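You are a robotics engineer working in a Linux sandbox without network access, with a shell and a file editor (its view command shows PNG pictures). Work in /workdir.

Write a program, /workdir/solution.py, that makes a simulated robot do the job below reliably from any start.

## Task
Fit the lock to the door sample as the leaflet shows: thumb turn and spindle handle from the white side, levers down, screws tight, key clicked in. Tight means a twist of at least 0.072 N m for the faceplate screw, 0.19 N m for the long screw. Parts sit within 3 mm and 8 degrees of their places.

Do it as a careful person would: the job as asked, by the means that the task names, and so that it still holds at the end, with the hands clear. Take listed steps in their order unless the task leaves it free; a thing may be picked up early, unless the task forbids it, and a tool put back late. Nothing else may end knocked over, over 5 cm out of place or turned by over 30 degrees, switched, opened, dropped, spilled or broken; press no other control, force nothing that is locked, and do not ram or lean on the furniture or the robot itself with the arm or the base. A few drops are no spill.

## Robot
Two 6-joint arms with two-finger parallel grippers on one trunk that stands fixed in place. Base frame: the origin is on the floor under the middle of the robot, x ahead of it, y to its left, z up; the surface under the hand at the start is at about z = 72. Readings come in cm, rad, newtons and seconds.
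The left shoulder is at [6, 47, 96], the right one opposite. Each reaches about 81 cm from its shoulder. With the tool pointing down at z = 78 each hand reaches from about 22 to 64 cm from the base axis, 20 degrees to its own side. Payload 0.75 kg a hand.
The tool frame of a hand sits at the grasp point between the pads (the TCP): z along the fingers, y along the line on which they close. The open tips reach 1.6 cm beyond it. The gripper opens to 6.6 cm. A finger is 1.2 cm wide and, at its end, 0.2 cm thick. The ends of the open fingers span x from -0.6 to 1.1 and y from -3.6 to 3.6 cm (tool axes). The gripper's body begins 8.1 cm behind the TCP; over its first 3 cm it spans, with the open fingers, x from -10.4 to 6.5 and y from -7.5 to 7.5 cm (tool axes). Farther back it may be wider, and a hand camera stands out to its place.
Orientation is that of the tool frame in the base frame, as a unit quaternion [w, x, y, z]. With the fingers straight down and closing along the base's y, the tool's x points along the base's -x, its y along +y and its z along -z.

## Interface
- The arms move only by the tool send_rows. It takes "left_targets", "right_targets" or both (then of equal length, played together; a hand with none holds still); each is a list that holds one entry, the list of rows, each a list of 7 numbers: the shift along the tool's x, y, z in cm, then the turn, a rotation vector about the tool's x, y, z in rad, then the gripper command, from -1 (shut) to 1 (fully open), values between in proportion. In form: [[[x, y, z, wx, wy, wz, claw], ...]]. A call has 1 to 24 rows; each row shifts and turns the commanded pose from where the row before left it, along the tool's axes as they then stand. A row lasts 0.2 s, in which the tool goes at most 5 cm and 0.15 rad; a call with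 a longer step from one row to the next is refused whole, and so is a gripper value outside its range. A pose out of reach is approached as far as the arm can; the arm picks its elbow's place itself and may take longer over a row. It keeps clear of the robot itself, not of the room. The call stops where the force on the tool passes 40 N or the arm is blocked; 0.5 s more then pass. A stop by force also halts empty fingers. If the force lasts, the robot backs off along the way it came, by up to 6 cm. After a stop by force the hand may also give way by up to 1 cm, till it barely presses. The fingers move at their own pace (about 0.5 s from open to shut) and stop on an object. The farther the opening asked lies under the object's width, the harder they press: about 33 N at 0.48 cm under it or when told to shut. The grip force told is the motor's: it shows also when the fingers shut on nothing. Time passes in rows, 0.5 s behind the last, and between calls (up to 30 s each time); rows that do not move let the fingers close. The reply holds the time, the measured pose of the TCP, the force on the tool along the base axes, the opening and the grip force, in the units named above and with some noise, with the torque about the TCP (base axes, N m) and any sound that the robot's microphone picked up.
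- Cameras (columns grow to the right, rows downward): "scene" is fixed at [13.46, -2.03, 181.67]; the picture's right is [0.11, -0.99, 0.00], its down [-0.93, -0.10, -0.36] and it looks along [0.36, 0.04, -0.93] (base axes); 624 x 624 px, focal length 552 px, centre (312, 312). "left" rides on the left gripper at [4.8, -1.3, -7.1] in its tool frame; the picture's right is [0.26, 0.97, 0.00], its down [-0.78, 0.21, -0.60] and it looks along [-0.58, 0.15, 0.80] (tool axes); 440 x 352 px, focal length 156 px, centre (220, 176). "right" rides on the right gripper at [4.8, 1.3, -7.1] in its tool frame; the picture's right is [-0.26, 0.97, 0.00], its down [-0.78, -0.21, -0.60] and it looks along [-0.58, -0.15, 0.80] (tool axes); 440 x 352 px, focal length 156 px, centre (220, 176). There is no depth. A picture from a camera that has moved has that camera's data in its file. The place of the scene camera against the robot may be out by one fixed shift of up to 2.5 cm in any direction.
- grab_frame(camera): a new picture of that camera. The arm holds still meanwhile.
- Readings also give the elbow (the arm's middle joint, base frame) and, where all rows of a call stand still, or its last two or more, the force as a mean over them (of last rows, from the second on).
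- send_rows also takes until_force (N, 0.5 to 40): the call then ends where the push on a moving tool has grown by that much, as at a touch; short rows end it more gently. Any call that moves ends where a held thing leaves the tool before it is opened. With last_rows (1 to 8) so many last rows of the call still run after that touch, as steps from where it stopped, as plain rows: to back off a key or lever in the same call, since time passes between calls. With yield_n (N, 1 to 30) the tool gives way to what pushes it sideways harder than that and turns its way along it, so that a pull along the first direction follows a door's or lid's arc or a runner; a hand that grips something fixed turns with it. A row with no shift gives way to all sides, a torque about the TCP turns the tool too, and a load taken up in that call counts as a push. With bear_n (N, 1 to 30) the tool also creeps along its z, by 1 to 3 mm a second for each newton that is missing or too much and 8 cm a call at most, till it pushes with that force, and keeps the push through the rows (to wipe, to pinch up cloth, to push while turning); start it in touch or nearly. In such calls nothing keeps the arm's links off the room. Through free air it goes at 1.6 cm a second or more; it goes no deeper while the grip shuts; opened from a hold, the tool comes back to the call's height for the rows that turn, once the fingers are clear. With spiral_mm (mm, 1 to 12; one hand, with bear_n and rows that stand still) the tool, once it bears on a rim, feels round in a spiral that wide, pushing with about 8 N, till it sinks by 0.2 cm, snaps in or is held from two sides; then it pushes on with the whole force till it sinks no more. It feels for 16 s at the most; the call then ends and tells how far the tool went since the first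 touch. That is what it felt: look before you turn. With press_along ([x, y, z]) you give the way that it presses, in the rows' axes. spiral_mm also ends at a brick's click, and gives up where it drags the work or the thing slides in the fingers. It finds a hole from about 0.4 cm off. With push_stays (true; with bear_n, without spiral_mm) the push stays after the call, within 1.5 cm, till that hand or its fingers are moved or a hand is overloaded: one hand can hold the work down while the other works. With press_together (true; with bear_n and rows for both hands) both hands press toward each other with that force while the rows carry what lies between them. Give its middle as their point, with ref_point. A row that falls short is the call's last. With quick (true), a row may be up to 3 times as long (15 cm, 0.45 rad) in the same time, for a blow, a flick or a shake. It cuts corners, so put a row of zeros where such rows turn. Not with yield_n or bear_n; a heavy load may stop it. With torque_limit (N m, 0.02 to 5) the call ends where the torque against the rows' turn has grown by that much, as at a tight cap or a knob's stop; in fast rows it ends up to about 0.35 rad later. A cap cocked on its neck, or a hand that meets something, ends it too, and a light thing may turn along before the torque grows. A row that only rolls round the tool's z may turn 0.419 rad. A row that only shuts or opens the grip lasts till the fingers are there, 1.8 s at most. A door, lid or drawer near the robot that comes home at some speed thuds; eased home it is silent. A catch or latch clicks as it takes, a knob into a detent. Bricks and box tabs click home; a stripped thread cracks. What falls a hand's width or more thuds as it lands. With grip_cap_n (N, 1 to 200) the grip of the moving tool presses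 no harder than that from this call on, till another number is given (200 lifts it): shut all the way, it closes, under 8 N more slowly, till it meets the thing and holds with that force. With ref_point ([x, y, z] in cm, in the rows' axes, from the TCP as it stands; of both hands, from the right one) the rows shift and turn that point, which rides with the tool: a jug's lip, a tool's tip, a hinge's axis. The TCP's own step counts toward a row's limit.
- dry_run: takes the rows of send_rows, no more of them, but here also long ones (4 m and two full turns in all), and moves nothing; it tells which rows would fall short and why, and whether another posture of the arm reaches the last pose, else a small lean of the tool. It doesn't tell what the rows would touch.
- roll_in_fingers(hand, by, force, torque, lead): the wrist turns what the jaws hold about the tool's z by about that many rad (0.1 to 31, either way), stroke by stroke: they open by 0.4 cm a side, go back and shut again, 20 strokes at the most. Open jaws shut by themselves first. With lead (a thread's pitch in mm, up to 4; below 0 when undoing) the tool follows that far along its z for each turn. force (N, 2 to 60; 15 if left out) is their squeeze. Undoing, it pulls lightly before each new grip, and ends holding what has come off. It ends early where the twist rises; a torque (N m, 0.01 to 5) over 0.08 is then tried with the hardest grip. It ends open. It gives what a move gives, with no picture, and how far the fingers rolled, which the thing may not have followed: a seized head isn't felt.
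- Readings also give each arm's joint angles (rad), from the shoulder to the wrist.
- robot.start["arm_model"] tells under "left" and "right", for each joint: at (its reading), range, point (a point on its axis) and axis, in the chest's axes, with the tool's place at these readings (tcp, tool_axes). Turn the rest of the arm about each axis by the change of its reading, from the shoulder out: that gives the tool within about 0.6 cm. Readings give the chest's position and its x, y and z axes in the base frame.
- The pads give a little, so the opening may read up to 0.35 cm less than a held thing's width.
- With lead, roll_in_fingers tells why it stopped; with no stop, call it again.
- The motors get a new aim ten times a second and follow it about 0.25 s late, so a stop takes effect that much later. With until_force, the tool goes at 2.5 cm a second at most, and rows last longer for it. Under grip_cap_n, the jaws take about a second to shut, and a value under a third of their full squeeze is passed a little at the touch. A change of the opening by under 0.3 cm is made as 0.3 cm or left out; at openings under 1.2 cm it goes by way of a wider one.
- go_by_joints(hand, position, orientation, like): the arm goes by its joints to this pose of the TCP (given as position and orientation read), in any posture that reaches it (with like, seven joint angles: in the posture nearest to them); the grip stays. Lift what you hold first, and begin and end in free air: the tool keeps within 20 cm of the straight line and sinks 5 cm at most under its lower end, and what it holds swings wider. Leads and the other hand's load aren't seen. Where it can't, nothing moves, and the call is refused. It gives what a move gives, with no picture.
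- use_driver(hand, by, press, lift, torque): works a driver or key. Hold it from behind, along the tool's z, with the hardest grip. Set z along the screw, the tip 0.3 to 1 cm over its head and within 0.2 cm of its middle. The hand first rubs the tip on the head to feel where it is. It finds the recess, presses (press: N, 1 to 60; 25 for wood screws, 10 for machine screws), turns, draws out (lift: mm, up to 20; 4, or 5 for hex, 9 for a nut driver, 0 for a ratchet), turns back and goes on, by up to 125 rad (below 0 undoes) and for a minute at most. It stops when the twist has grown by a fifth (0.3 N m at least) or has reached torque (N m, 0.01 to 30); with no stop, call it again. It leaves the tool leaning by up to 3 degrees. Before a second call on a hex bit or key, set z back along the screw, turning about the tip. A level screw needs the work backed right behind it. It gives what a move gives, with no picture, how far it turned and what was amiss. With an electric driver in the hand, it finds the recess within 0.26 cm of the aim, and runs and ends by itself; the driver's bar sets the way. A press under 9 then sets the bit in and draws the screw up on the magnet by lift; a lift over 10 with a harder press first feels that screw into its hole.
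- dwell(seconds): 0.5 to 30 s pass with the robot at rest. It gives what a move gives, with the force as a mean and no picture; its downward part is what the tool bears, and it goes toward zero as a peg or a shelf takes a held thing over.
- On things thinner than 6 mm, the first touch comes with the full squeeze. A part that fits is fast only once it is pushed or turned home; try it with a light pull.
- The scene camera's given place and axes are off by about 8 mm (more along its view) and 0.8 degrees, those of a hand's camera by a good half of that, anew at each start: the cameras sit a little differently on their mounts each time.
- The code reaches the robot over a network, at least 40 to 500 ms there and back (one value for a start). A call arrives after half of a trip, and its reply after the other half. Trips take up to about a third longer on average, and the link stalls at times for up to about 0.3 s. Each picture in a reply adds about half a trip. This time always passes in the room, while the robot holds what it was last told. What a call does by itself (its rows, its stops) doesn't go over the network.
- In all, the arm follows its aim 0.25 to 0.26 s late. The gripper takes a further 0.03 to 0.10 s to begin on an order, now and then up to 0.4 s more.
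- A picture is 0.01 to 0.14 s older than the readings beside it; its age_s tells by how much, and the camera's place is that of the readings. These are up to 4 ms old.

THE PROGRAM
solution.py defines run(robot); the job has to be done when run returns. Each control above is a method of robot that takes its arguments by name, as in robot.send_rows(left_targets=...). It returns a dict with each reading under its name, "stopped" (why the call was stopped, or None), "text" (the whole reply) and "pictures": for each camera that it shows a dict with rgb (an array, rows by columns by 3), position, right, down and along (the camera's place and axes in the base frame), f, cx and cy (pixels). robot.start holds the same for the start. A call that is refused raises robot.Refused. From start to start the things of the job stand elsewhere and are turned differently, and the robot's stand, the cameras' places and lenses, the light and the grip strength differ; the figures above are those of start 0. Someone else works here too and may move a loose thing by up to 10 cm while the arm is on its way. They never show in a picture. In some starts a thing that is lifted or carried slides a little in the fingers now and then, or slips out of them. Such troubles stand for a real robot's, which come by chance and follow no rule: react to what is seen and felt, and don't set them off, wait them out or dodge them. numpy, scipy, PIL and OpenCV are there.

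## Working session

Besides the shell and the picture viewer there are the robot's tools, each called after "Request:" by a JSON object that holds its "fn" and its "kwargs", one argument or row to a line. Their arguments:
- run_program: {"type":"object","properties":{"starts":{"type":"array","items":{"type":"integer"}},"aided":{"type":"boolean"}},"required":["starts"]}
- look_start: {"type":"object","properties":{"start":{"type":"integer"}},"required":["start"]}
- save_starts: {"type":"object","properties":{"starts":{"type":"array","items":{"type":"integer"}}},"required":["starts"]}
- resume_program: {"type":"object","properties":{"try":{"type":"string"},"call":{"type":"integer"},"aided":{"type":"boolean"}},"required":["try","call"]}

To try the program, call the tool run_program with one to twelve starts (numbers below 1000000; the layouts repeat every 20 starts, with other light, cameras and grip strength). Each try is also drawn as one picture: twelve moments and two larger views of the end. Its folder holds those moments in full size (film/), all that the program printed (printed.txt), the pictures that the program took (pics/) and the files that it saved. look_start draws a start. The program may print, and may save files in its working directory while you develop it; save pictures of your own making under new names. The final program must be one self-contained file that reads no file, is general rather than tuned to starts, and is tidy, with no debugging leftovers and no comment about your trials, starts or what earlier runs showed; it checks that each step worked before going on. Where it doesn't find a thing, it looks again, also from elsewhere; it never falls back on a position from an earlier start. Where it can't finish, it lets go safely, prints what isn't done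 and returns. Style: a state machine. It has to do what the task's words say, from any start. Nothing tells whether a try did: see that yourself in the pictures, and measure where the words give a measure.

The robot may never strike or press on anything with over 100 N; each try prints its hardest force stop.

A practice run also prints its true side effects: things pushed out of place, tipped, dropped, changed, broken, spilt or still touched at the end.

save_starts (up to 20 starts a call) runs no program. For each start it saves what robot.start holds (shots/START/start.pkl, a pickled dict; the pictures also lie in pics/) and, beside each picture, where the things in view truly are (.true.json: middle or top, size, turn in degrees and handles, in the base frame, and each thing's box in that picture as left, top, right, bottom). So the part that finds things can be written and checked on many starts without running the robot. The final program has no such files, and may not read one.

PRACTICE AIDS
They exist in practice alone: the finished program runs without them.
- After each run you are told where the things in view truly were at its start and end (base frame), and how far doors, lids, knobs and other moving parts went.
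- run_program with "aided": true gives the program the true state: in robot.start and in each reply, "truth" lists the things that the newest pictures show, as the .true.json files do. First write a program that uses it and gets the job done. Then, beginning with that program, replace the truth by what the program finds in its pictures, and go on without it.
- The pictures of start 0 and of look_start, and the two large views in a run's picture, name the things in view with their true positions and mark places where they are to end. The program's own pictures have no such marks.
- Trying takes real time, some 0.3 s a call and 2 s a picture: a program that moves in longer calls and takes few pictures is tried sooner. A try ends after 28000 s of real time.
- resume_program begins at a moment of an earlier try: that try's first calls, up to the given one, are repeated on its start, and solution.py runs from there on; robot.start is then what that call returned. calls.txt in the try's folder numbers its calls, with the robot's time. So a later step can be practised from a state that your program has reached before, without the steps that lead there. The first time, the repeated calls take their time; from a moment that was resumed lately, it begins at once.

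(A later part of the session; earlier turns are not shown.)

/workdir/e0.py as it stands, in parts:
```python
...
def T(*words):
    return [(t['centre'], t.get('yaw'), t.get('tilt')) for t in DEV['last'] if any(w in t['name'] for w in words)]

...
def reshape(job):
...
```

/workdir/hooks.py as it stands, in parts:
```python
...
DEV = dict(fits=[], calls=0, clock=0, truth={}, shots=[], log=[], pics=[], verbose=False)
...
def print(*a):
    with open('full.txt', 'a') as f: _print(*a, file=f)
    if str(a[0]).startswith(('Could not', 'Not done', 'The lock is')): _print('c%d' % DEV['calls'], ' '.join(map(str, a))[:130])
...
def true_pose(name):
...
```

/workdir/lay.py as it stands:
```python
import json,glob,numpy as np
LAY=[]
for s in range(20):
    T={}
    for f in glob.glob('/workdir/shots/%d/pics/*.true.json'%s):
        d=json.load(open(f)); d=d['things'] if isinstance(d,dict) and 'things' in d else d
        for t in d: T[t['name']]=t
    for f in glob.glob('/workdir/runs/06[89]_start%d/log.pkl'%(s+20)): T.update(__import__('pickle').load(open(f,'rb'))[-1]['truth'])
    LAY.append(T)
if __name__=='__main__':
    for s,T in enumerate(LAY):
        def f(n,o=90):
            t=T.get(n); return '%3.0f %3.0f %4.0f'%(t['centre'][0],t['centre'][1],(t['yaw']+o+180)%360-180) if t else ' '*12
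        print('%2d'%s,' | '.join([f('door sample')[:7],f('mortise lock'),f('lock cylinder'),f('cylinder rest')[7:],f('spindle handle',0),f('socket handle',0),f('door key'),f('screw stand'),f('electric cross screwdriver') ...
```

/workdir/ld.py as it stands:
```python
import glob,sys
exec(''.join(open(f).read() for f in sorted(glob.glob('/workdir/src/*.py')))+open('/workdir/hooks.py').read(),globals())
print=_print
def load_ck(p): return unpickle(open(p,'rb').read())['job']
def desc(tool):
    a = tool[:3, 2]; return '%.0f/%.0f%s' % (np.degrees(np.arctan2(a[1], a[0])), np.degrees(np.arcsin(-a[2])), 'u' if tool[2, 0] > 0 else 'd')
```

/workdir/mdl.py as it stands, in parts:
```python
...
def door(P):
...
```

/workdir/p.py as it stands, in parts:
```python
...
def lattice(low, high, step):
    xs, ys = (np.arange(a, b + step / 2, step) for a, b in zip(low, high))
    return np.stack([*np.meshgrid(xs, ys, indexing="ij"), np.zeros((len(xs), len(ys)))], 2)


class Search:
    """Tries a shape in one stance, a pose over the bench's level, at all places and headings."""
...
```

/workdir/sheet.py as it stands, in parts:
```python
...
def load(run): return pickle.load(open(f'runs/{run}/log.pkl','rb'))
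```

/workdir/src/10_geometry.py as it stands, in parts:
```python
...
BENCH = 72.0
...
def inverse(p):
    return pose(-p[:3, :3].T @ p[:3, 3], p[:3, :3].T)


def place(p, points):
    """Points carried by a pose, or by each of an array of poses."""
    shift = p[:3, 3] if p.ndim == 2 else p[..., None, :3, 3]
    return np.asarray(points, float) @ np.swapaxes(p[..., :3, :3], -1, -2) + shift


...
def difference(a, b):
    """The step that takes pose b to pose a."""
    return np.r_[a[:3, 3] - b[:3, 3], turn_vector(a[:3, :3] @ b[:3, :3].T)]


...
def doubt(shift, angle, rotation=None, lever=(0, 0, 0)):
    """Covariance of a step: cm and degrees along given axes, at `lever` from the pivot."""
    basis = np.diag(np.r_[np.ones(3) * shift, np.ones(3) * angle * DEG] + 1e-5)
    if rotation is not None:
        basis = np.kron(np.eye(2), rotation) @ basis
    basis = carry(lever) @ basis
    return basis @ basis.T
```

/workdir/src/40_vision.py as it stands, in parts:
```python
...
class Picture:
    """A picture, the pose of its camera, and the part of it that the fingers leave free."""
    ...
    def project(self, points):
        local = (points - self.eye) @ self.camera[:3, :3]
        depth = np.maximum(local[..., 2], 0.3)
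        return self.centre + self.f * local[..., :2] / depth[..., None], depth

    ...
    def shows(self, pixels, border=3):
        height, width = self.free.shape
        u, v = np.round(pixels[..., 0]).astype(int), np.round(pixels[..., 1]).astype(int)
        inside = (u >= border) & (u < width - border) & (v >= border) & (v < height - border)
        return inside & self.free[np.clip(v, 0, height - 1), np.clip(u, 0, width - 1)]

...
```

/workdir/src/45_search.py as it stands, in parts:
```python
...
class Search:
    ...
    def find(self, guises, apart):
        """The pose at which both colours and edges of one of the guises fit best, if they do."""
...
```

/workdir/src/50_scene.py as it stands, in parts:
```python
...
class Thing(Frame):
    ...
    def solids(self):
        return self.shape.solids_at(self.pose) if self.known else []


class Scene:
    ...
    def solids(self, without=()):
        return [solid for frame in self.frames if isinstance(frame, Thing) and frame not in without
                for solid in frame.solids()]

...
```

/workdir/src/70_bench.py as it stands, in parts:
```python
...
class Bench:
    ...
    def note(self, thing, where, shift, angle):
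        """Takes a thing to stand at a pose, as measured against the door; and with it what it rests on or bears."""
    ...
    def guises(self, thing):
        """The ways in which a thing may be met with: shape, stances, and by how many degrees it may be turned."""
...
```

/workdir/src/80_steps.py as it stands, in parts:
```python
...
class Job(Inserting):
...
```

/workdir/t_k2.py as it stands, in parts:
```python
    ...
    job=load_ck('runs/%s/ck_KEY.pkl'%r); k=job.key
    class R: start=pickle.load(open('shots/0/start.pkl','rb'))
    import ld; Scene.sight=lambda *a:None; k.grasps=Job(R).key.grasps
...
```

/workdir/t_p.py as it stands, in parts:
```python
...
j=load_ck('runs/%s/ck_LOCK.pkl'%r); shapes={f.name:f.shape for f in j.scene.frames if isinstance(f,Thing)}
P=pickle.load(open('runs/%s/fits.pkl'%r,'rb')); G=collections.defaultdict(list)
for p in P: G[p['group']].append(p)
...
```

```bash
cd /workdir && cat src/40_vision.py; cat t_s.py t_s2.py
```

```text
# ----------------------------------------------------------------------------
# Vision: fitting shapes to the edges of a picture.
# ----------------------------------------------------------------------------

def sharp(slope, around):
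    """What is left of a slope beyond that around it: much of an outline, little of a gleam or shadow."""
    return 1.4 * (slope - np.clip(around, np.minimum(slope, 0), np.maximum(slope, 0)))


class Picture:
    """A picture, the pose of its camera, and the part of it that the fingers leave free."""
    TURNS, SPREADS = 16, (15, 9, 5, 3, 1)

    def __init__(self, data, camera):
        self.rgb = np.asarray(data["rgb"], np.float32)
        self.camera = camera
        self.f, self.centre = data["f"], np.array([data["cx"], data["cy"]]) - 0.5
        self.free = np.ones(self.rgb.shape[:2], bool)
        self.maps = {}

    @cached_property
    def channels(self):
        red, green, blue = cv2.split(self.rgb)
        return cv2.GaussianBlur(cv2.merge([(red + green + blue) / 3, 1.2 * (red - blue), 1.2 * (red - green)]), (0, 0), 0.6)

    @cached_property
    def gain(self):
        return 130 / (cv2.GaussianBlur(self.channels[..., 0], (0, 0), 5) + 40)

    @cached_property
    def slopes(self):
        """To the right and downward, for each channel."""
        smooth = cv2.GaussianBlur(self.channels, (0, 0), 0.7)
        slopes = [cv2.Sobel(smooth, cv2.CV_32F, dx, 1 - dx, scale=0.125) * self.gain[..., None] for dx in (1, 0)]
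        return np.array([cv2.split(sharp(slope, cv2.GaussianBlur(slope, (0, 0), 2))) for slope in slopes])

    @property
    def eye(self):
        return self.camera[:3, 3]

    def project(self, points):
        local = (points - self.eye) @ self.camera[:3, :3]
        depth = np.maximum(local[..., 2], 0.3)
        return self.centre + self.f * local[..., :2] / depth[..., None], depth

    def ray(self, pixel):
        return self.camera[:3, :3] @ np.r_[(np.asarray(pixel) - self.centre) / self.f, 1.0]

    def shows(self, pixels, border=3):
        height, width = self.free.shape
        u, v = np.round(pixels[..., 0]).astype(int), np.round(pixels[..., 1]).astype(int)
        inside = (u >= border) & (u < width - border) & (v >= border) & (v < height - border)
        return inside & self.free[np.clip(v, 0, height - 1), np.clip(u, 0, width - 1)]

    def cover(self, points, margin):
        """Marks the hull of the points as hidden."""
        blind = np.zeros(self.free.shape, np.uint8)
        cv2.fillConvexPoly(blind, cv2.convexHull(self.project(points)[0].astype(np.int32)), 1)
        self.free &= cv2.dilate(blind, np.ones((2 * margin + 1,) * 2, np.uint8)) == 0

    @staticmethod
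    def strength(slope, cue):
        """How much the channels' slopes across an edge look like the expected ones."""
        size = np.sqrt((slope ** 2).sum(0))
        signed = sum(channel * CUES[cue, i] for i, channel in enumerate(slope))
        return np.where(cue == ANY, size, np.maximum(1.2 * signed, 0.3 * size))

    def edge_maps(self, kind):
        """For a kind of edge, by cue and direction: how near such an edge is, at several spreads."""
        if kind not in self.maps:
            cue, sector = divmod(kind, self.TURNS)
            c, s = np.float32(turn(Z * 2 * np.pi * sector / self.TURNS)[:2, 0])
            across, along = self.slopes[0] * c + self.slopes[1] * s, self.slopes[1] * c - self.slopes[0] * s
            value = np.maximum(self.strength(across, cue) - np.sqrt((along ** 2).sum(0)) - 1, 0)
            peak = cv2.dilate(value, None)
            value = value / (peak + 5) * value / (peak + 1e-3)
            value[~self.free] = value[[0, -1]] = value[:, [0, -1]] = 0.25
            value = (255 * value).astype(np.uint8)
            self.maps[kind] = [cv2.blur(cv2.dilate(value, np.ones((size, size))), (size, size)) for size in self.SPREADS]
        return self.maps[kind]

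    def likeness(self, kinds, level, pixels):
        """How near each row of pixels lies to edges of their kinds, from 0 to 1."""
        height, width = self.free.shape
        u, v = (np.clip((pixels[..., i] + 0.5).astype(np.int32), 0, size - 1) for i, size in enumerate((width, height)))
        kinds, which = np.unique(kinds, return_inverse=True)
        maps = np.array([self.edge_maps(kind)[level] for kind in kinds])
        return maps.take((which * height + v) * width + u).mean(-1) / 255


class Sighting:
    """The edge points that a picture should show of a shape at a pose."""

    def __init__(self, picture, shape, where, solids=()):
        self.picture, self.origin = picture, where[:3, 3]
        rotation = where[:3, :3]
        rows, keep = shape.edges_from(place(inverse(where), picture.eye))
        points = place(where, rows[:, :3])
        pixels, depth = picture.project(points)
        keep &= (depth > 1.5) & picture.shows(pixels)
        keep[keep] = ~hidden(picture.eye, points[keep], shape.solids_at(where) + list(solids))
        self.index = np.flatnonzero(keep)
        rows, self.points, self.pixels = rows[keep], points[keep], pixels[keep]
        ahead = (np.eye(3)[:2] * picture.f - (self.pixels - picture.centre)[..., None] * Z) / depth[keep, None, None]
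        ahead = ahead @ picture.camera[:3, :3].T
        self.flow = np.concatenate([ahead, np.cross((self.points - self.origin)[:, None], ahead)], 2)
        tangent = np.einsum("nij,nj->ni", ahead, rows[:, 3:6] @ rotation.T)
        outward = np.einsum("nij,nj->ni", ahead, rows[:, 6:9] @ rotation.T)
        self.normals = unit(tangent[:, ::-1] * [1, -1])
        self.normals[(self.normals * outward).sum(1) < 0] *= -1
        self.cues = rows[:, 9].astype(int)
        self.weights = rows[:, 10] * np.minimum(np.linalg.norm(tangent, axis=1) * rows[:, 11] / 3, 1.5)
        self.across = np.einsum("ni,nij->nj", self.normals, self.flow)

    def sample(self, count):
        """So many of the points, chosen by weight, and their kinds of edge."""
        share = np.cumsum(self.weights) / self.weights.sum()
        chosen = np.searchsorted(share, (np.arange(count) + 0.5) / count)
        angles = np.arctan2(self.normals[chosen, 1], self.normals[chosen, 0])
        sectors = np.round(angles / (2 * np.pi) * Picture.TURNS).astype(int) % Picture.TURNS
        sectors = np.where(self.cues[chosen] == ANY, sectors % (Picture.TURNS // 2), sectors)
        return chosen, self.cues[chosen] * Picture.TURNS + sectors

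    def search(self, covariance, count):
        """The steps within the covariance that best lay the points on edges, best first."""
        chosen, kinds = self.sample(200)
        flow, across = self.flow[chosen].reshape(-1, 6), self.across[chosen]
        prior, metric = np.linalg.inv(covariance), across.T @ across / len(across)
        steps = np.vstack([np.zeros(6), RANDOM.normal(size=(5000, 6)) @ np.linalg.cholesky(covariance).T * 1.2])
        reach = np.sqrt(np.trace(metric @ covariance))
        for level, spread in enumerate(Picture.SPREADS):
            if spread > 2 * reach + 3:
                continue
            for _ in range(2):
                pixels = self.pixels[chosen] + (steps @ flow.T).reshape(len(steps), -1, 2)
                score = self.picture.likeness(kinds, level, pixels) - 0.002 * ((steps @ prior) * steps).sum(1)
                best = self.distinct(steps[np.argsort(-score)[:600]], metric, 0.3 * spread, 100)
                scatter = np.linalg.cholesky(np.linalg.inv(prior * 4 + metric * 6 / (0.5 * spread + 0.5) ** 2))
                steps = np.vstack([best, np.repeat(best, 2000 // len(best), 0)])
                steps[len(best):] += RANDOM.normal(size=(len(steps) - len(best), 6)) @ scatter.T
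        return self.distinct(best, metric, 1.5, count)

    @staticmethod
    def distinct(steps, metric, apart, count):
        """The first steps that differ from each other by so many pixels."""
        inner = steps @ metric @ steps.T
        near = np.diag(inner)[:, None] + np.diag(inner) - 2 * inner < apart ** 2
        left, taken = np.ones(len(steps), bool), []
        while left.any() and len(taken) < count:
            taken.append(left.argmax())
            left &= ~near[taken[-1]]
        return steps[taken]

    def measure(self, reach):
        """For each point: how far off the nearest fitting edge is, in pixels, and how clear."""
        offsets = np.arange(-reach - 3, reach + 3.01, 0.5)
        line = self.pixels[:, None] + offsets[:, None] * self.normals[:, None]
        side = (self.normals[:, ::-1] * [1, -1])[:, None]
        profile = sum(cv2.remap(self.picture.channels, (line + k * side).astype(np.float32), None, cv2.INTER_CUBIC,
                                borderMode=cv2.BORDER_REPLICATE) for k in (-1, 0, 1)) / 3
        u, v = np.round(self.pixels).astype(int).T
        slope = (profile[:, 2:] - profile[:, :-2]) * self.picture.gain[v, u, None, None]
        slope = 0.75 * sharp(slope[:, 4:-4], (slope[:, :-8] + slope[:, 8:]) / 2)
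        value = Picture.strength(np.moveaxis(slope, 2, 0), self.cues[:, None])
        before, here, after = value[:, :-2], value[:, 1:-1], value[:, 2:]
        offsets = offsets[6:-6]
        merit = np.where((here > before) & (here >= after), here, 0) * np.exp(-0.5 * (offsets / (0.6 * reach)) ** 2)
        rows, best = np.arange(len(value)), merit.argmax(1)
        before, here, after = before[rows, best], here[rows, best], after[rows, best]
        offset = offsets[best] + np.clip(0.25 * (after - before) / (2 * here - before - after + 1e-6), -0.3, 0.3)
        clarity = np.where(merit[rows, best] > 0, here ** 2 / (here ** 2 + 36), 0)
        return offset, clarity


class Fit:
    """Where each picture shows a shape, how surely, and the share of its edges that they show there."""

    def __init__(self, poses, covariance, support=0.0, extent=0.0):
        self.poses, self.covariance, self.support, self.extent = poses, covariance, support, extent

    def steps(self, guess):
        return np.concatenate([difference(where, guess) for where in self.poses])


class Fitting:
    """The search for a shape in pictures of one moment. Each has its own pose of the shape, as its
    camera may be off; the covariance of the steps from the guess to these poses ties them together."""

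    def __init__(self, pictures, solids, shape, guess, covariance):
        self.pictures, self.shape, self.guess = pictures, shape, guess
        outline = shape.balls(guess)[:, :3]
        self.solids = [in_front(picture.eye, outline, others, 4) for picture, others in zip(pictures, solids)]
        self.start, self.prior = Fit([guess] * len(pictures), covariance), np.linalg.inv(covariance)

    def sighting(self, fit, i):
        return Sighting(self.pictures[i], self.shape, fit.poses[i], self.solids[i])

    def merit(self, fit):
        step = fit.steps(self.guess)
        return fit.support - 0.003 * step @ self.prior @ step / len(self.pictures)

    def refine(self, fit, step, used):
        """Moves a fit by a step and draws it onto the nearest edges of the pictures that are used."""
        for reach in (4, 3, 2, 2):
            fit = Fit([nudged(*pair) for pair in zip(fit.poses, step.reshape(-1, 6))], fit.covariance)
            sightings = [(i, self.sighting(fit, i)) for i in used]
            sightings = [(i, sighting) for i, sighting in sightings if sighting.weights.sum() > 3]
            if not sightings:
                return self.start
            offset, clarity = np.hstack([sighting.measure(reach) for _, sighting in sightings])
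            weights = np.hstack([sighting.weights for _, sighting in sightings])
            across = np.vstack([np.kron(np.eye(len(fit.poses))[i], sighting.across) for i, sighting in sightings])
            step, back = 0 * step, -fit.steps(self.guess)
            for scale in (0.5, 0.35, 0.25, 0.25):
                agreement = 1 / (1 + ((offset - across @ step) / (scale * reach)) ** 2)
                weighted = across.T * (weights * clarity * agreement)
                covariance = np.linalg.inv(weighted @ across + self.prior)
                step = covariance @ (weighted @ offset + self.prior @ back)
        found = clarity * np.exp(-0.5 * ((offset - across @ step) / 0.8) ** 2)
        return Fit([nudged(*pair) for pair in zip(fit.poses, step.reshape(-1, 6))], covariance,
                   np.average(found, weights=weights), weights.sum())

    def leads(self, fit, i, covariance, count):
        """Steps from a fit, within the covariance, that lay the shape on edges of one picture."""
        sighting, own = self.sighting(fit, i), slice(6 * i, 6 * i + 6)
        if sighting.weights.sum() <= 3:
            return []
        steps = sighting.search(covariance[own, own], count)
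        return steps @ np.linalg.solve(covariance[own, own], covariance[own])

    def best(self):
        every, still = range(len(self.pictures)), np.zeros(len(self.prior))
        fits = [self.refine(self.start, still, every)]
        for i in every:
            for step in self.leads(self.start, i, self.start.covariance, 3):
                fit = self.refine(self.start, step, [i])
                for j in set(every) - {i}:
                    fit = self.refine(fit, next(iter(self.leads(fit, j, 2 * fit.covariance, 1)), still), every)
                fits.append(fit)
        best = max(fits, key=self.merit)
        for i in every:
            if np.abs(self.sighting(best, i).across @ difference(best.poses[i], self.guess)).max(initial=0) > 6:
                fits += [self.refine(best, step, every) for step in self.leads(best, i, 0.1 * self.start.covariance, 3)]
        return max(fits, key=self.merit)
from ld import *
import ld; Scene.sight=ld._sight
from lay import LAY
NAMES = {'door': 'door sample', 'leaflet':'leaflet', 'driver': 'electric cross screwdriver','lock': 'mortise lock', 'stand': 'screw stand', 'cylinder': 'lock cylinder', 'key': 'door key',  'spindle': 'spindle handle', 'socket': 'socket handle'}
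ST=dict(door=[np.eye(4)],leaflet=[np.eye(4)],driver=[pose(.6*Z)],lock=[pose(8.3*Z)],stand=[pose(4.5*Z)],cylinder=[pose(2.5*Z)],key=[pose(2.4*Z)],spindle=[pose(.95*Z,turn(Y*a*np.pi/2)) for a in (-1,1)],socket=[pose(.95*Z,turn(Y*a*np.pi/2)) for a in (-1,1)])
def setup(run):
    log=pickle.load(open('runs/%s/log.pkl'%run,'rb')); last=[e for e in log if 'start' in e][0]
    class R: start=last['start']
    job=Job(R); T=dict(LAY[int(run.split('start')[1])%20]); T.update(last['truth']); DEV['truth']=T; T.setdefault('cylinder rest',dict(yaw=T['lock cylinder']['yaw']+67))
    return job,[e for e in log if 'arm' in e]
def put(job,e):
    arm=getattr(job,e['arm']); arm.links.readings=e['joints']; arm.links.correct(0); arm.fade(0.3); return arm
def err(w,name):
    if NAMES[name] not in DEV['truth']: return np.zeros(6)
    return difference(w,true_pose(NAMES[name]))
if __name__=='__main__':
  for run in sys.argv[1:]:
    job,E=setup(run); pics=[]; t0=time.time(); out=[run[4:]]
    for e in E:
        arm=put(job,e); p=arm.masked(e['reply']['pictures'][arm.name]); pics.append(p)
        if not job.door.known:
            F=sorted(Search([p],[],job.door.shape,np.eye(4)).finds((30,-30),(85,30)),key=lambda f:-f[0])
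            F=[f for f in F if f[1][0,0]>0]; job.note(job.door,F[0][1],3,5); out.append('%.2f/%.2f'%(F[0][0],F[1][0]))
        out.append('y' if job.scene.sight({arm:p},job.door) else 'n')
    for e,p in zip(E,pics): p.camera=put(job,e).camera.pose
    d=err(job.door.pose,'door'); out.append('%.1f'%np.linalg.norm(d[:3]))
    for name in list(NAMES)[1:]:
        th=getattr(job,name)
        F=sorted([f for s in ST[name] for f in Search(pics,job.scene.solids(),th.shape,s).finds((25,-58),(95,58))],key=lambda f:-f[0])
        d=err(F[0][1],name); nxt=next((f[0] for f in F if np.linalg.norm(difference(f[1],F[0][1])*[1,1,1,5,5,5*(name not in('stand',))])>2),0)
        out.append('|%s %.2f/%.2f %.1f %.0f'%(name[:3],F[0][0],nxt,np.linalg.norm(d[:3]),np.degrees(np.linalg.norm(d[3:])))); job.note(th,F[0][1],.5,3)
    print(*out,'%.0fs'%(time.time()-t0),flush=True)
from t_s import *
from sheet import sheet
def rep(S,name,w):
    leads,fits=S.dev; e=lambda w:(np.linalg.norm(err(w,name)[:3]),np.degrees(np.linalg.norm(err(w,name)[3:])))
    good=lambda w:e(w)[0]<2.5+2*(name in('door','leaflet')) and e(w)[1]<20
    g=max([(m*f.support**2,m,f.support) for m,f in fits if good(f.poses[0])],default=(0,0,0)); b=max([(m*f.support**2,m,f.support) for m,f in fits if not good(f.poses[0])],default=(0,0,0))
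    far=max([m for m,w in leads if e(w)[0]>8],default=0)
    return '|%s %.0f,%.0f/%.0f,%.0f/%.0f %s'%(name[:3],*(100*np.r_[g[1:],b[1:],far]),'NONE' if w is None else ('%.1f %.0f'%e(w))+('' if good(w) else ' BAD'))
for run in sys.argv[1:]:
    job,E=setup(run); t0=time.time(); out=[run[-2:]]
    E=[dict(arm=a.name,joints=a.joints,reply=job.robot.start) for a in job.scene.arms]+E
    pics=[put(job,e).masked(e['reply']['pictures'][e['arm']]) for e in E]
    S=Search(pics,[]); w=S.find(job.door.shape,[np.eye(4)],30,doubt(2,3)); out.append(rep(S,'door',w))
    job.note(job.door,true_pose('door sample'),.3,1)
    for e,p in sorted(zip(E,pics),key=lambda ep:-Sighting(ep[1],job.door.shape,job.door.pose).weights.sum()): job.scene.sight({put(job,e):p},job.door)
    for e,p in zip(E,pics): p.camera=put(job,e).camera.pose
    for name in list(NAMES)[1:]:
        th=getattr(job,name); S=Search(pics,job.scene.solids())
        shape={'stand':full_stand_shape(),'driver':th.shape.joined(job.block.shape,pose(-.6*Z))}.get(name,th.shape)
        w=S.find(shape,ST[name],60 if name in('stand','driver','leaflet') else 180,doubt(.25,.7)); out.append(rep(S,name,w))
        if w is not None: job.note(th,w,.5,3)
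    print(*out,'%.0fs'%(time.time()-t0),flush=True)
```

```bash
cd /workdir && cat mont.py | head -20; python3 - <<'E'
import cv2,glob,numpy as np
F=sorted(glob.glob('runs/092_start124/pics/*.png'))[3:13]
I=[cv2.imread(f) for f in F]+[np.zeros((352,440,3),np.uint8)]*2
cv2.imwrite('v/a.png',np.vstack([np.hstack(I[i:i+4]) for i in (0,4,8)]))
from lay import LAY
for n in range(20): print(n, LAY[n].get('leaflet',{}).get('centre'), LAY[n].get('leaflet',{}).get('yaw'), LAY[n]['door sample']['centre'])
E
grep -h "noted leaflet" runs/0[789]*/full.txt | tr '\n' ' '
```

```text
import sys,cv2,numpy as np
# mont.py out scale cols files...
out,sc,cols=sys.argv[1],float(sys.argv[2]),int(sys.argv[3])
ims=[]
for f in sys.argv[4:]:
    rot=f.endswith('@'); f=f.rstrip('@')
    im=cv2.imread(f)
    if rot: im=im[::-1,::-1].copy()
    im=cv2.resize(im,None,fx=sc,fy=sc,interpolation=cv2.INTER_CUBIC if sc>1 else cv2.INTER_AREA)
    cv2.putText(im,f.split('/')[-1][:-4],(3,14),0,.5,(255,0,255),1)
    ims.append(im)
H=max(i.shape[0] for i in ims);W=max(i.shape[1] for i in ims)
ims=[cv2.copyMakeBorder(i,0,H-i.shape[0],0,W-i.shape[1],0) for i in ims]
while len(ims)%cols: ims.append(np.zeros_like(ims[0]))
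cv2.imwrite(out,np.vstack([np.hstack(ims[i:i+cols]) for i in range(0,len(ims),cols)]))
0 [80.3, 26.9, 85.3] -96.0 [52.0, 0.0, 81.2]
1 [83.2, 12.3, 85.3] -91.0 [52.0, -5.0, 81.2]
2 [87.4, 25.7, 85.3] -93.0 [57.0, 5.0, 81.2]
3 [81.3, 33.7, 85.3] -89.0 [57.0, 0.0, 81.2]
4 [84.5, 24.5, 85.3] -86.0 [57.0, -5.0, 81.2]
5 [86.1, 37.0, 85.3] -95.0 [57.0, 5.0, 81.2]
6 [81.8, 41.8, 85.3] -88.0 [52.0, 10.0, 81.2]
7 [80.0, 31.2, 85.3] -95.0 [57.0, -5.0, 81.2]
8 [84.3, 28.4, 85.3] -92.0 [57.0, -5.0, 81.2]
9 [81.3, 29.5, 85.3] -86.0 [52.0, 0.0, 81.2]
10 [85.6, 33.4, 85.3] -89.0 [57.0, 5.0, 81.2]
11 [73.1, 35.9, 85.3] -82.0 [52.0, 0.0, 81.2]
12 [80.7, 25.7, 85.3] -84.0 [52.0, 0.0, 81.2]
13 None None [57.0, -5.0, 81.2]
14 [86.5, 21.0, 85.3] -95.0 [57.0, 5.0, 81.2]
15 None None [52.0, 5.0, 81.2]
16 [87.4, 39.9, 85.3] -92.0 [62.0, 5.0, 81.2]
17 None None [57.0, 0.0, 81.2]
18 None None [57.0, -5.0, 81.2]
19 [86.9, 28.9, 85.3] -94.0 [57.0, 5.0, 81.2]
 noted leaflet [82.6 12.5 72. ] -1  noted leaflet [86.8 21.  72. ] -5  noted leaflet [87.5 40.4 72. ] -2  noted leaflet [82.8 29.8 72. ] 15  noted leaflet [80.2 26.7 72. ] -7  noted leaflet [87.2 26.  72. ] -3  noted leaflet [81.2 33.5 72. ] 1  noted leaflet [84.5 24.5 72. ] 4  noted leaflet [86. 37. 72.] -5  noted leaflet [82.  42.4 72. ] 2  noted leaflet [80.  31.9 72. ] -5  noted leaflet [87.6 40.  72. ] -2  noted leaflet [81.3 33.4 72. ] 1  noted leaflet [84.5 24.6 72. ] 4  noted leaflet [86. 37. 72.] -5  noted leaflet [84.4 28.7 72. ] -2  noted leaflet [80.9 29.8 72. ] 4  noted leaflet [85.7 33.1 72. ] 1  noted leaflet [73.5 35.6 72. ] 7  noted leaflet [80.7 25.2 72. ] 5  noted leaflet [86.2 27.4 72. ] -4  noted leaflet [81.3 24.8 72. ] 2  noted leaflet [74.6 36.6 72. ] -2  noted leaflet [87.7 29.3 72. ] -4  noted leaflet [87.5 40.  72. ] -2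  noted leaflet [39.5  8.8 72. ] 0  noted leaflet [86.1 37.2 72. ] -5  noted leaflet [73.5 35.7 72. ] 7  noted leaflet [86.2 27.4 72. ] -4  noted leaflet [86.4 21.1 72. ] -5  noted leaflet [81.2 24.7 72. ] 2  noted leaflet [74.5 36.7 72. ] -2 
```

View /workdir/v/a.png

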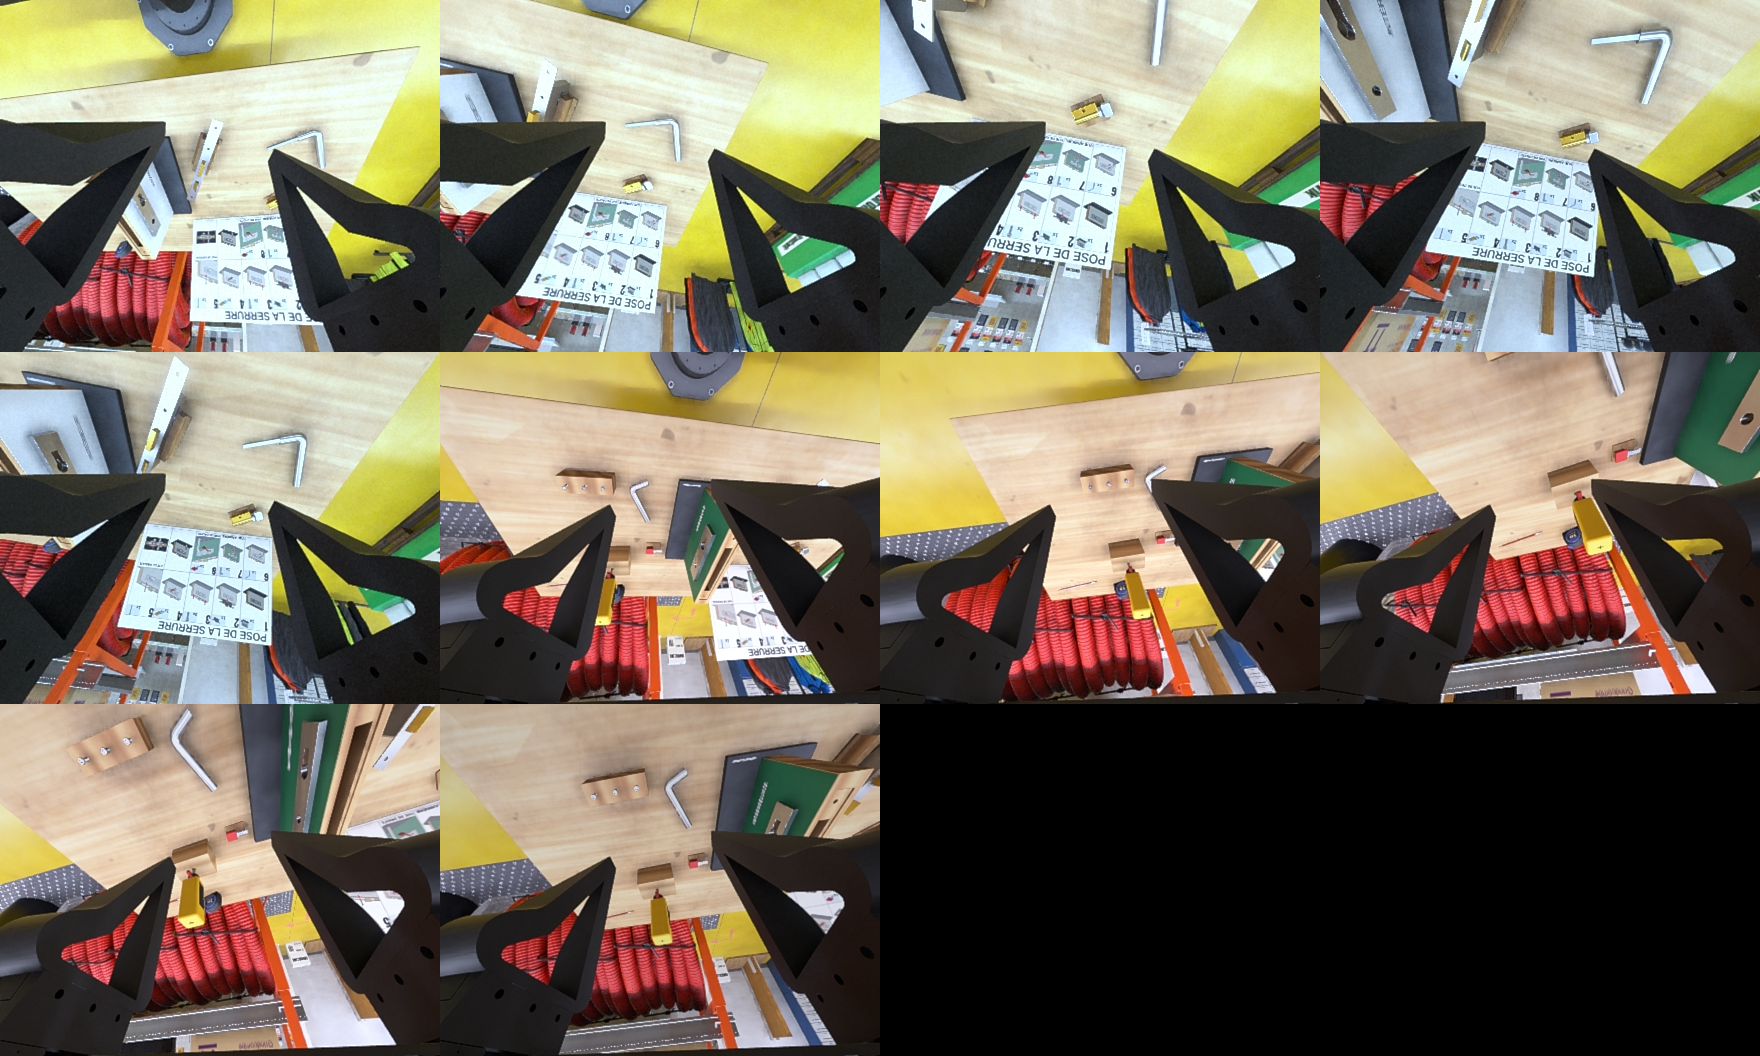

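```bash
cd /workdir && cat > t_v.py <<'E'
from ld import *
import ld; Scene.sight=ld._sight; Scene.fit=ld._fit
from lay import LAY
NAMES = {'leaflet':'leaflet', 'driver': 'electric cross screwdriver','lock': 'mortise lock',  'cylinder': 'lock cylinder', 'key': 'door key',  'spindle': 'spindle handle', 'socket': 'socket handle','stand': 'screw stand'}
def pic(e):
    p=Picture(dict(rgb=cv2.imdecode(e['rgb'],1),f=e['f'],cx=220,cy=176),e['camera']); p.free=np.unpackbits(e['free'])[:352*440].reshape(352,440)>0; return p
def extract(run):
    P=pickle.load(open('runs/%s/fits.pkl'%run,'rb')); D=[e for e in P if e['name']=='door sample']
    job=load_ck('runs/%s/ck_FIND_THINGS.pkl'%run)
    n=7 if run=='092_start124' else 1
    for k in range(n): pickle.dump(dict(door=job.door.pose,pics=D[2+10*k:12+10*k]),open('old/sv_%s_%d.pkl'%(run,k),'wb'))
def setup(f):
    S=pickle.load(open(f,'rb')); n=int(f.split('start')[1].split('_')[0])%20
    class R: start=pickle.load(open('shots/0/start.pkl','rb'))
    Scene.sight=lambda *a:None; job=Job(R); Scene.sight=ld._sight
    DEV['truth']=T=dict(LAY[n]); T.setdefault('cylinder rest',dict(yaw=T['lock cylinder']['yaw']+67))
    T.setdefault('leaflet',{13:dict(centre=[86.2,27.4,0],yaw=-94),15:dict(centre=[81.3,24.8,0],yaw=-88),17:dict(centre=[75.4,36,0],yaw=-93),18:dict(centre=[82.8,29.8,0],yaw=-80)}.get(n))
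    job.note(job.door,S['pics'][-1]['guess'],.3,1); job.pictures=[]
    for e in S['pics']:
        p=pic(e)
        if e['support']>.58: p.camera=e['guess']@inverse(e['pose'])@p.camera
        job.pictures.append(p)
    return job
def err(w,name):
    d=difference(w,true_pose(NAMES[name])); return np.linalg.norm(d[:3]),np.degrees(np.linalg.norm(d[3:]))
if __name__=='__main__':
  if sys.argv[1]=='x':
    for r in sys.argv[2:]: extract(r.split('/')[1])
    sys.exit()
  for f in sys.argv[1:]:
    job=setup(f); out=[f[7:-4].replace('_start',':')]; t0=time.time()
    for name in os.environ.get('N',' '.join(NAMES)).split():
        th=getattr(job,name); S=Search(job.pictures,job.scene.solids(th.borne)); F=[]; L={}; c=S.confirm; l=S.leads
        def leads(*a):
            for m,w in l(*a): L[w.tobytes()]=m; yield m,w
        def conf(shape,where,*a): fit=c(shape,where,*a); F.append((L[where.tobytes()],fit)); return fit
        S.confirm=conf; S.leads=leads
        G=job.guises(th); w=S.find(G if os.environ.get('ALL') else G[-1:],doubt(.25,.7))
        good=lambda w:err(w,name)[0]<2.5+2*(name=='leaflet') and err(w,name)[1]<20
        g=max([(m*f.support**2,m,f.support) for m,f in F if good(f.poses[0])],default=(0,0,0)); b=max([(m*f.support**2,m,f.support) for m,f in F if not good(f.poses[0])],default=(0,0,0))
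        out.append('|%s %.0f,%.0f/%.0f,%.0f %s'%(name[:3],*(100*np.r_[g[1:],b[1:]]),'NONE' if w is None else '' if good(w) else 'BAD %.1f %.0f'%err(w,name)))
        if os.environ.get('V'): print(name,[(round(m,2),round(f.support,2),round(f.extent),f.poses[0][:2,3].round().tolist()) for m,f in F])
        job.note(th,w if w is not None and good(w) else true_pose(NAMES[name]),.5,3)
    print(*out,'%.0fs'%(time.time()-t0),flush=True)
E
python3 t_v.py x $(ls runs/0[89]*/fits.pkl | grep -v "091\|08[2-7]"); ls old/sv_*; V=1 python3 t_v.py old/sv_092_start124_0.pkl old/sv_092_start124_1.pkl
```

```text
Traceback (most recent call last):
  File "/workdir/t_v.py", line 28, in <module>
    for r in sys.argv[2:]: extract(r.split('/')[1])
                           ~~~~~~~^^^^^^^^^^^^^^^^^
  File "/workdir/t_v.py", line 9, in extract
    job=load_ck('runs/%s/ck_FIND_THINGS.pkl'%run)
  File "/workdir/ld.py", line 4, in load_ck
    def load_ck(p): return unpickle(open(p,'rb').read())['job']
                                    ~~~~^^^^^^^^
FileNotFoundError: [Errno 2] No such file or directory: 'runs/080_start96/ck_FIND_THINGS.pkl'
ls: cannot access 'old/sv_*': No such file or directory
Traceback (most recent call last):
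  File "/workdir/t_v.py", line 31, in <module>
    job=setup(f); out=[f[7:-4].replace('_start',':')]; t0=time.time()
  File "/workdir/t_v.py", line 13, in setup
    S=pickle.load(open(f,'rb')); n=int(f.split('start')[1].split('_')[0])%20
                  ~~~~^^^^^^^^
FileNotFoundError: [Errno 2] No such file or directory: 'old/sv_092_start124_0.pkl'
```

```bash
cd /workdir && ls -la runs/0[789]*/fits.pkl | awk '{print $5,$9}' | tr '\n' ' '; python3 t_v.py x $(ls runs/092*/fits.pkl); ls old/sv_*; V=1 python3 t_v.py old/sv_092_start124_0.pkl old/sv_092_start124_1.pkl
```

```text
22912541 runs/070_start40/fits.pkl 20519015 runs/070_start41/fits.pkl 20705723 runs/070_start42/fits.pkl 25604776 runs/070_start43/fits.pkl 13861611 runs/070_start45/fits.pkl 14117724 runs/070_start56/fits.pkl 6089147 runs/071_start40/fits.pkl 25916094 runs/071_start42/fits.pkl 6748448 runs/071_start44/fits.pkl 22729619 runs/071_start45/fits.pkl 39845463 runs/071_start56/fits.pkl 578799 runs/073_start41/fits.pkl 575355 runs/073_start56/fits.pkl 5 runs/074_start56/fits.pkl 5 runs/075_start56/fits.pkl 542994 runs/077_start60/fits.pkl 522920 runs/077_start61/fits.pkl 525645 runs/077_start62/fits.pkl 585800 runs/077_start63/fits.pkl 562158 runs/077_start64/fits.pkl 538333 runs/077_start65/fits.pkl 569623 runs/077_start66/fits.pkl 567869 runs/077_start67/fits.pkl 522350 runs/077_start68/fits.pkl 572096 runs/077_start69/fits.pkl 19093043 runs/079_start96/fits.pkl 6478432 runs/080_start96/fits.pkl 29274218 runs/082_start116/fits.pkl 39713806 runs/083_start102/fits.pkl 8566738 runs/084_start116/fits.pkl 8967972 runs/085_start102/fits.pkl 8685636 runs/086_start116/fits.pkl 8615147 runs/087_start116/fits.pkl 572441 runs/091_start5/fits.pkl 43370247 runs/092_start124/fits.pkl 103174661 runs/092_start125/fits.pkl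 97117407 runs/092_start131/fits.pkl 90641144 runs/092_start133/fits.pkl 90612531 runs/092_start134/fits.pkl 95785364 runs/092_start135/fits.pkl 94698259 runs/092_start137/fits.pkl old/sv_092_start124_0.pkl
old/sv_092_start124_1.pkl
old/sv_092_start124_2.pkl
old/sv_092_start124_3.pkl
old/sv_092_start124_4.pkl
old/sv_092_start124_5.pkl
old/sv_092_start124_6.pkl
old/sv_092_start125_0.pkl
old/sv_092_start131_0.pkl
old/sv_092_start133_0.pkl
old/sv_092_start134_0.pkl
old/sv_092_start135_0.pkl
old/sv_092_start137_0.pkl
leaflet [(np.float32(0.42), np.float64(0.49), 294, [40.0, -3.0]), (np.float32(0.4), np.float64(0.88), 252, [84.0, 25.0]), (np.float32(0.4), np.float64(0.48), 313, [40.0, 0.0]), (np.float32(0.39), np.float64(0.51), 282, [40.0, 5.0])]
driver [(np.float32(0.68), np.float64(0.75), 103, [71.0, -31.0]), (np.float32(0.66), np.float64(0.39), 120, [71.0, -31.0]), (np.float32(0.66), np.float64(0.79), 101, [71.0, -31.0]), (np.float32(0.64), np.float64(0.5), 123, [71.0, -31.0]), (np.float32(0.63), np.float64(0.48), 123, [71.0, -31.0]), (np.float32(0.63), np.float64(0.43), 120, [71.0, -31.0])]
lock [(np.float32(0.24), np.float64(0.79), 321, [48.0, 12.0]), (np.float32(0.24), np.float64(0.19), 473, [29.0, -24.0]), (np.float32(0.23), np.float64(0.23), 366, [31.0, -6.0]), (np.float32(0.23), np.float64(0.19), 340, [26.0, -21.0]), (np.float32(0.22), np.float64(0.07), 451, [30.0, -7.0]), (np.float32(0.21), np.float64(0.22), 406, [31.0, 6.0])]
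cylinder [(np.float32(0.4), np.float64(0.64), 100, [67.0, 33.0]), (np.float32(0.34), np.float64(0.64), 100, [67.0, 33.0]), (np.float32(0.32), np.float64(0.27), 102, [68.0, 31.0]), (np.float32(0.31), np.float64(0.24), 96, [65.0, 34.0]), (np.float32(0.31), np.float64(0.32), 106, [67.0, 32.0]), (np.float32(0.27), np.float64(0.06), 154, [28.0, -6.0])]
key [(np.float32(0.9), np.float64(0.87), 49, [67.0, -18.0])]
spindle [(np.float32(0.68), np.float64(0.31), 179, [44.0, -22.0]), (np.float32(0.56), np.float64(0.34), 170, [50.0, -24.0]), (np.float32(0.48), np.float64(0.33), 175, [50.0, -24.0]), (np.float32(0.47), np.float64(0.26), 195, [57.0, -25.0]), (np.float32(0.46), np.float64(0.21), 173, [45.0, -24.0]), (np.float32(0.46), np.float64(0.23), 175, [46.0, -29.0])]
socket [(np.float32(1.0), np.float64(0.5), 124, [44.0, -22.0]), (np.float32(0.75), np.float64(0.22), 125, [51.0, -23.0]), (np.float32(0.74), np.float64(0.33), 139, [54.0, -17.0]), (np.float32(0.68), np.float64(0.37), 137, [57.0, -25.0]), (np.float32(0.67), np.float64(0.38), 140, [48.0, -30.0]), (np.float32(0.66), np.float64(0.49), 121, [44.0, -22.0])]
stand [(np.float32(0.71), np.float64(0.8), 162, [45.0, -36.0])]
092:124_0 |lea 40,88/39,51  |dri 66,79/64,50  |loc 24,79/23,23  |cyl 40,64/31,32  |key 90,87/0,0  |spi 0,0/68,31 NONE |soc 100,50/67,38  |sta 71,80/0,0  20s
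leaflet [(np.float32(0.46), np.float64(0.85), 263, [84.0, 25.0]), (np.float32(0.42), np.float64(0.61), 220, [80.0, 24.0])]
driver [(np.float32(0.74), np.float64(0.78), 87, [71.0, -31.0]), (np.float32(0.74), np.float64(0.42), 119, [71.0, -31.0]), (np.float32(0.73), np.float64(0.75), 88, [71.0, -31.0]), (np.float32(0.69), np.float64(0.44), 110, [71.0, -31.0]), (np.float32(0.66), np.float64(0.45), 123, [71.0, -31.0]), (np.float32(0.62), np.float64(0.44), 119, [71.0, -31.0])]
lock [(np.float32(0.32), np.float64(0.78), 304, [48.0, 12.0]), (np.float32(0.29), np.float64(0.11), 294, [26.0, -23.0])]
cylinder [(np.float32(0.4), np.float64(0.68), 98, [67.0, 33.0]), (np.float32(0.38), np.float64(0.65), 98, [67.0, 33.0]), (np.float32(0.32), np.float64(0.13), 125, [27.0, -20.0]), (np.float32(0.31), np.float64(0.64), 99, [67.0, 33.0]), (np.float32(0.29), np.float64(0.24), 93, [64.0, 34.0]), (np.float32(0.29), np.float64(0.11), 143, [27.0, -21.0])]
key [(np.float32(0.88), np.float64(0.86), 49, [67.0, -18.0])]
spindle [(np.float32(0.68), np.float64(0.32), 173, [44.0, -22.0]), (np.float32(0.56), np.float64(0.38), 171, [50.0, -24.0]), (np.float32(0.48), np.float64(0.24), 191, [58.0, -24.0]), (np.float32(0.47), np.float64(0.27), 183, [48.0, -30.0]), (np.float32(0.44), np.float64(0.29), 199, [53.0, -22.0]), (np.float32(0.44), np.float64(0.35), 180, [50.0, -24.0])]
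socket [(np.float32(1.0), np.float64(0.46), 125, [43.0, -21.0]), (np.float32(0.74), np.float64(0.27), 130, [55.0, -20.0]), (np.float32(0.72), np.float64(0.22), 123, [51.0, -23.0]), (np.float32(0.71), np.float64(0.36), 132, [58.0, -25.0]), (np.float32(0.7), np.float64(0.34), 136, [48.0, -30.0]), (np.float32(0.66), np.float64(0.32), 144, [53.0, -17.0])]
stand [(np.float32(0.75), np.float64(0.81), 165, [45.0, -36.0])]
092:124_1 |lea 46,85/42,61  |dri 74,78/66,45  |loc 32,78/29,11  |cyl 40,68/29,24  |key 88,86/0,0  |spi 0,0/56,38 NONE |soc 100,46/71,36  |sta 75,81/0,0  16s
```

```bash
cd /workdir && cat > t_w.py <<'E'
from t_v import *
for f in sys.argv[1:]:
    job=setup(f)
    for name,idx in (('spindle',(1,4)),('socket',(5,8))):
      th=getattr(job,name); 
      for i in idx:
        p=job.pictures[i]; logs=np.log(cv2.GaussianBlur(p.rgb,(0,0),.7)+10); r,y=logs[...,0]-logs[...,1],logs[...,1]-logs[...,2]
        def at(P):
            px=p.project(P)[0]; u,v=np.round(px[p.shows(px)]).astype(int).T; return np.column_stack([r[v,u],y[v,u],p.rgb[v,u].max(1)/100])
        W=at(lattice((38,-45),(68,45),1)+BENCH*Z); H=at(place(true_pose(NAMES[name]),th.shape.spots[th.shape.spots[:,3]==1,:3]))
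        fing=~p.free&(p.rgb.max(2)<90)
        print(f[16:-4],i,'old',np.median(np.vstack([(.18,.22),W[W[:,:2].min(1)>.06,:2]]),0),'wood',np.median(W,0),'iqr',np.subtract(*np.percentile(W,[70,30],axis=0))[:2],'chrome',np.median(H,0) if len(H) else '', 'finger',np.array([np.median(r[fing]),np.median(y[fing])]))
E
python3 t_w.py old/sv_*_0.pkl
```

```text
124_0 1 old [0.11 0.2 ] wood [-0.02  0.1   2.31] iqr [0.03 0.04] chrome [-0.1  -0.01  2.55] finger [-0.05 -0.01]
124_0 4 old [0.11 0.18] wood [0.   0.09 2.08] iqr [0.04 0.06] chrome [-0.12 -0.01  2.55] finger [-0.05 -0.02]
124_0 5 old [0.13 0.14] wood [0.11 0.13 2.07] iqr [0.06 0.04] chrome [-0.01 -0.05  2.55] finger [0.08 0.02]
124_0 8 old [0.13 0.14] wood [0.12 0.13 1.98] iqr [0.05 0.04] chrome [-0.02 -0.06  2.45] finger [0.09 0.02]
125_0 1 old [0.18 0.2 ] wood [0.16 0.19 1.97] iqr [0.14 0.22] chrome [ 0.01 -0.02  2.34] finger [0.08 0.05]
125_0 4 old [0.18 0.2 ] wood [0.17 0.19 1.78] iqr [0.05 0.12] chrome [-0.01 -0.04  2.45] finger [0.08 0.03]
125_0 5 old [0.21 0.25] wood [0.21 0.25 2.01] iqr [0.02 0.03] chrome [0.05 0.   2.12] finger [0.14 0.11]
125_0 8 old [0.22 0.25] wood [0.21 0.25 1.54] iqr [0.04 0.04] chrome [ 0.02 -0.01  2.41] finger [0.14 0.1 ]
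131_0 1 old [0.18 0.24] wood [0.16 0.22 1.95] iqr [0.14 0.22] chrome [ 0.01 -0.01  2.5 ] finger [0.09 0.08]
131_0 4 old [0.18 0.24] wood [0.16 0.21 1.93] iqr [0.14 0.22] chrome [ 0.01 -0.02  2.29] finger [0.09 0.07]
131_0 5 old [0.16 0.24] wood [0.15 0.23 1.79] iqr [0.07 0.03] chrome [ 0.01 -0.02  1.85] finger [0.08 0.08]
131_0 8 old [0.17 0.24] wood [0.16 0.24 1.72] iqr [0.05 0.05] chrome [-0.02 -0.01  2.53] finger [0.11 0.1 ]
133_0 1 old [0.14 0.2 ] wood [0.13 0.19 2.09] iqr [0.03 0.04] chrome [-0.03 -0.05  2.53] finger [0.04 0.07]
133_0 4 old [0.14 0.19] wood [0.13 0.18 1.86] iqr [0.08 0.16] chrome [-0.03 -0.01  2.55] finger [0.03 0.03]
133_0 5 old [0.22 0.25] wood [0.22 0.24 1.59] iqr [0.04 0.04] chrome [ 0.06 -0.02  1.87] finger [0.15 0.09]
133_0 8 old [0.22 0.25] wood [0.22 0.25 1.43] iqr [0.03 0.06] chrome [ 0.04 -0.01  1.5 ] finger [0.17 0.1 ]
134_0 1 old [0.13 0.22] wood [0.1  0.2  2.51] iqr [0.07 0.04] chrome [0.   0.   2.55] finger [0.06 0.08]
134_0 4 old [0.14 0.21] wood [0.13 0.2  2.38] iqr [0.07 0.09] chrome [-0.01 -0.    2.55] finger [0.05 0.04]
134_0 5 old [0.12 0.21] wood [0.11 0.21 2.4 ] iqr [0.04 0.02] chrome [-0.    0.    2.55] finger [0.02 0.01]
134_0 8 old [0.13 0.21] wood [0.11 0.21 2.15] iqr [0.1  0.04] chrome [-0.01 -0.    2.55] finger [0.03 0.02]
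135_0 1 old [0.19 0.22] wood [0.18 0.21 1.95] iqr [0.13 0.23] chrome [ 0.02 -0.04  1.87] finger [0.09 0.05]
135_0 4 old [0.19 0.22] wood [0.18 0.2  2.  ] iqr [0.12 0.21] chrome [ 0.01 -0.02  2.45] finger [0.08 0.01]
135_0 5 old [0.14 0.22] wood [0.14 0.21 1.92] iqr [0.02 0.03] chrome [-0.02 -0.02  2.09] finger [0.04 0.04]
135_0 8 old [0.15 0.22] wood [0.14 0.22 1.85] iqr [0.03 0.04] chrome [-0.   -0.    2.55] finger [0.04 0.01]
137_0 1 old [0.17 0.23] wood [0.16 0.22 1.85] iqr [0.07 0.16] chrome [0.11 0.13 1.77] finger [0.05 0.03]
137_0 4 old [0.17 0.23] wood [0.15 0.21 1.92] iqr [0.14 0.23] chrome [0.14 0.18 1.75] finger [0.06 0.04]
137_0 5 old [0.2  0.24] wood [0.2  0.24 2.03] iqr [0.02 0.03] chrome [ 0.03 -0.    2.32] finger [0.11 0.08]
137_0 8 old [0.21 0.25] wood [0.2  0.25 1.82] iqr [0.04 0.04] chrome [ 0.02 -0.02  2.38] finger [0.12 0.08]
```

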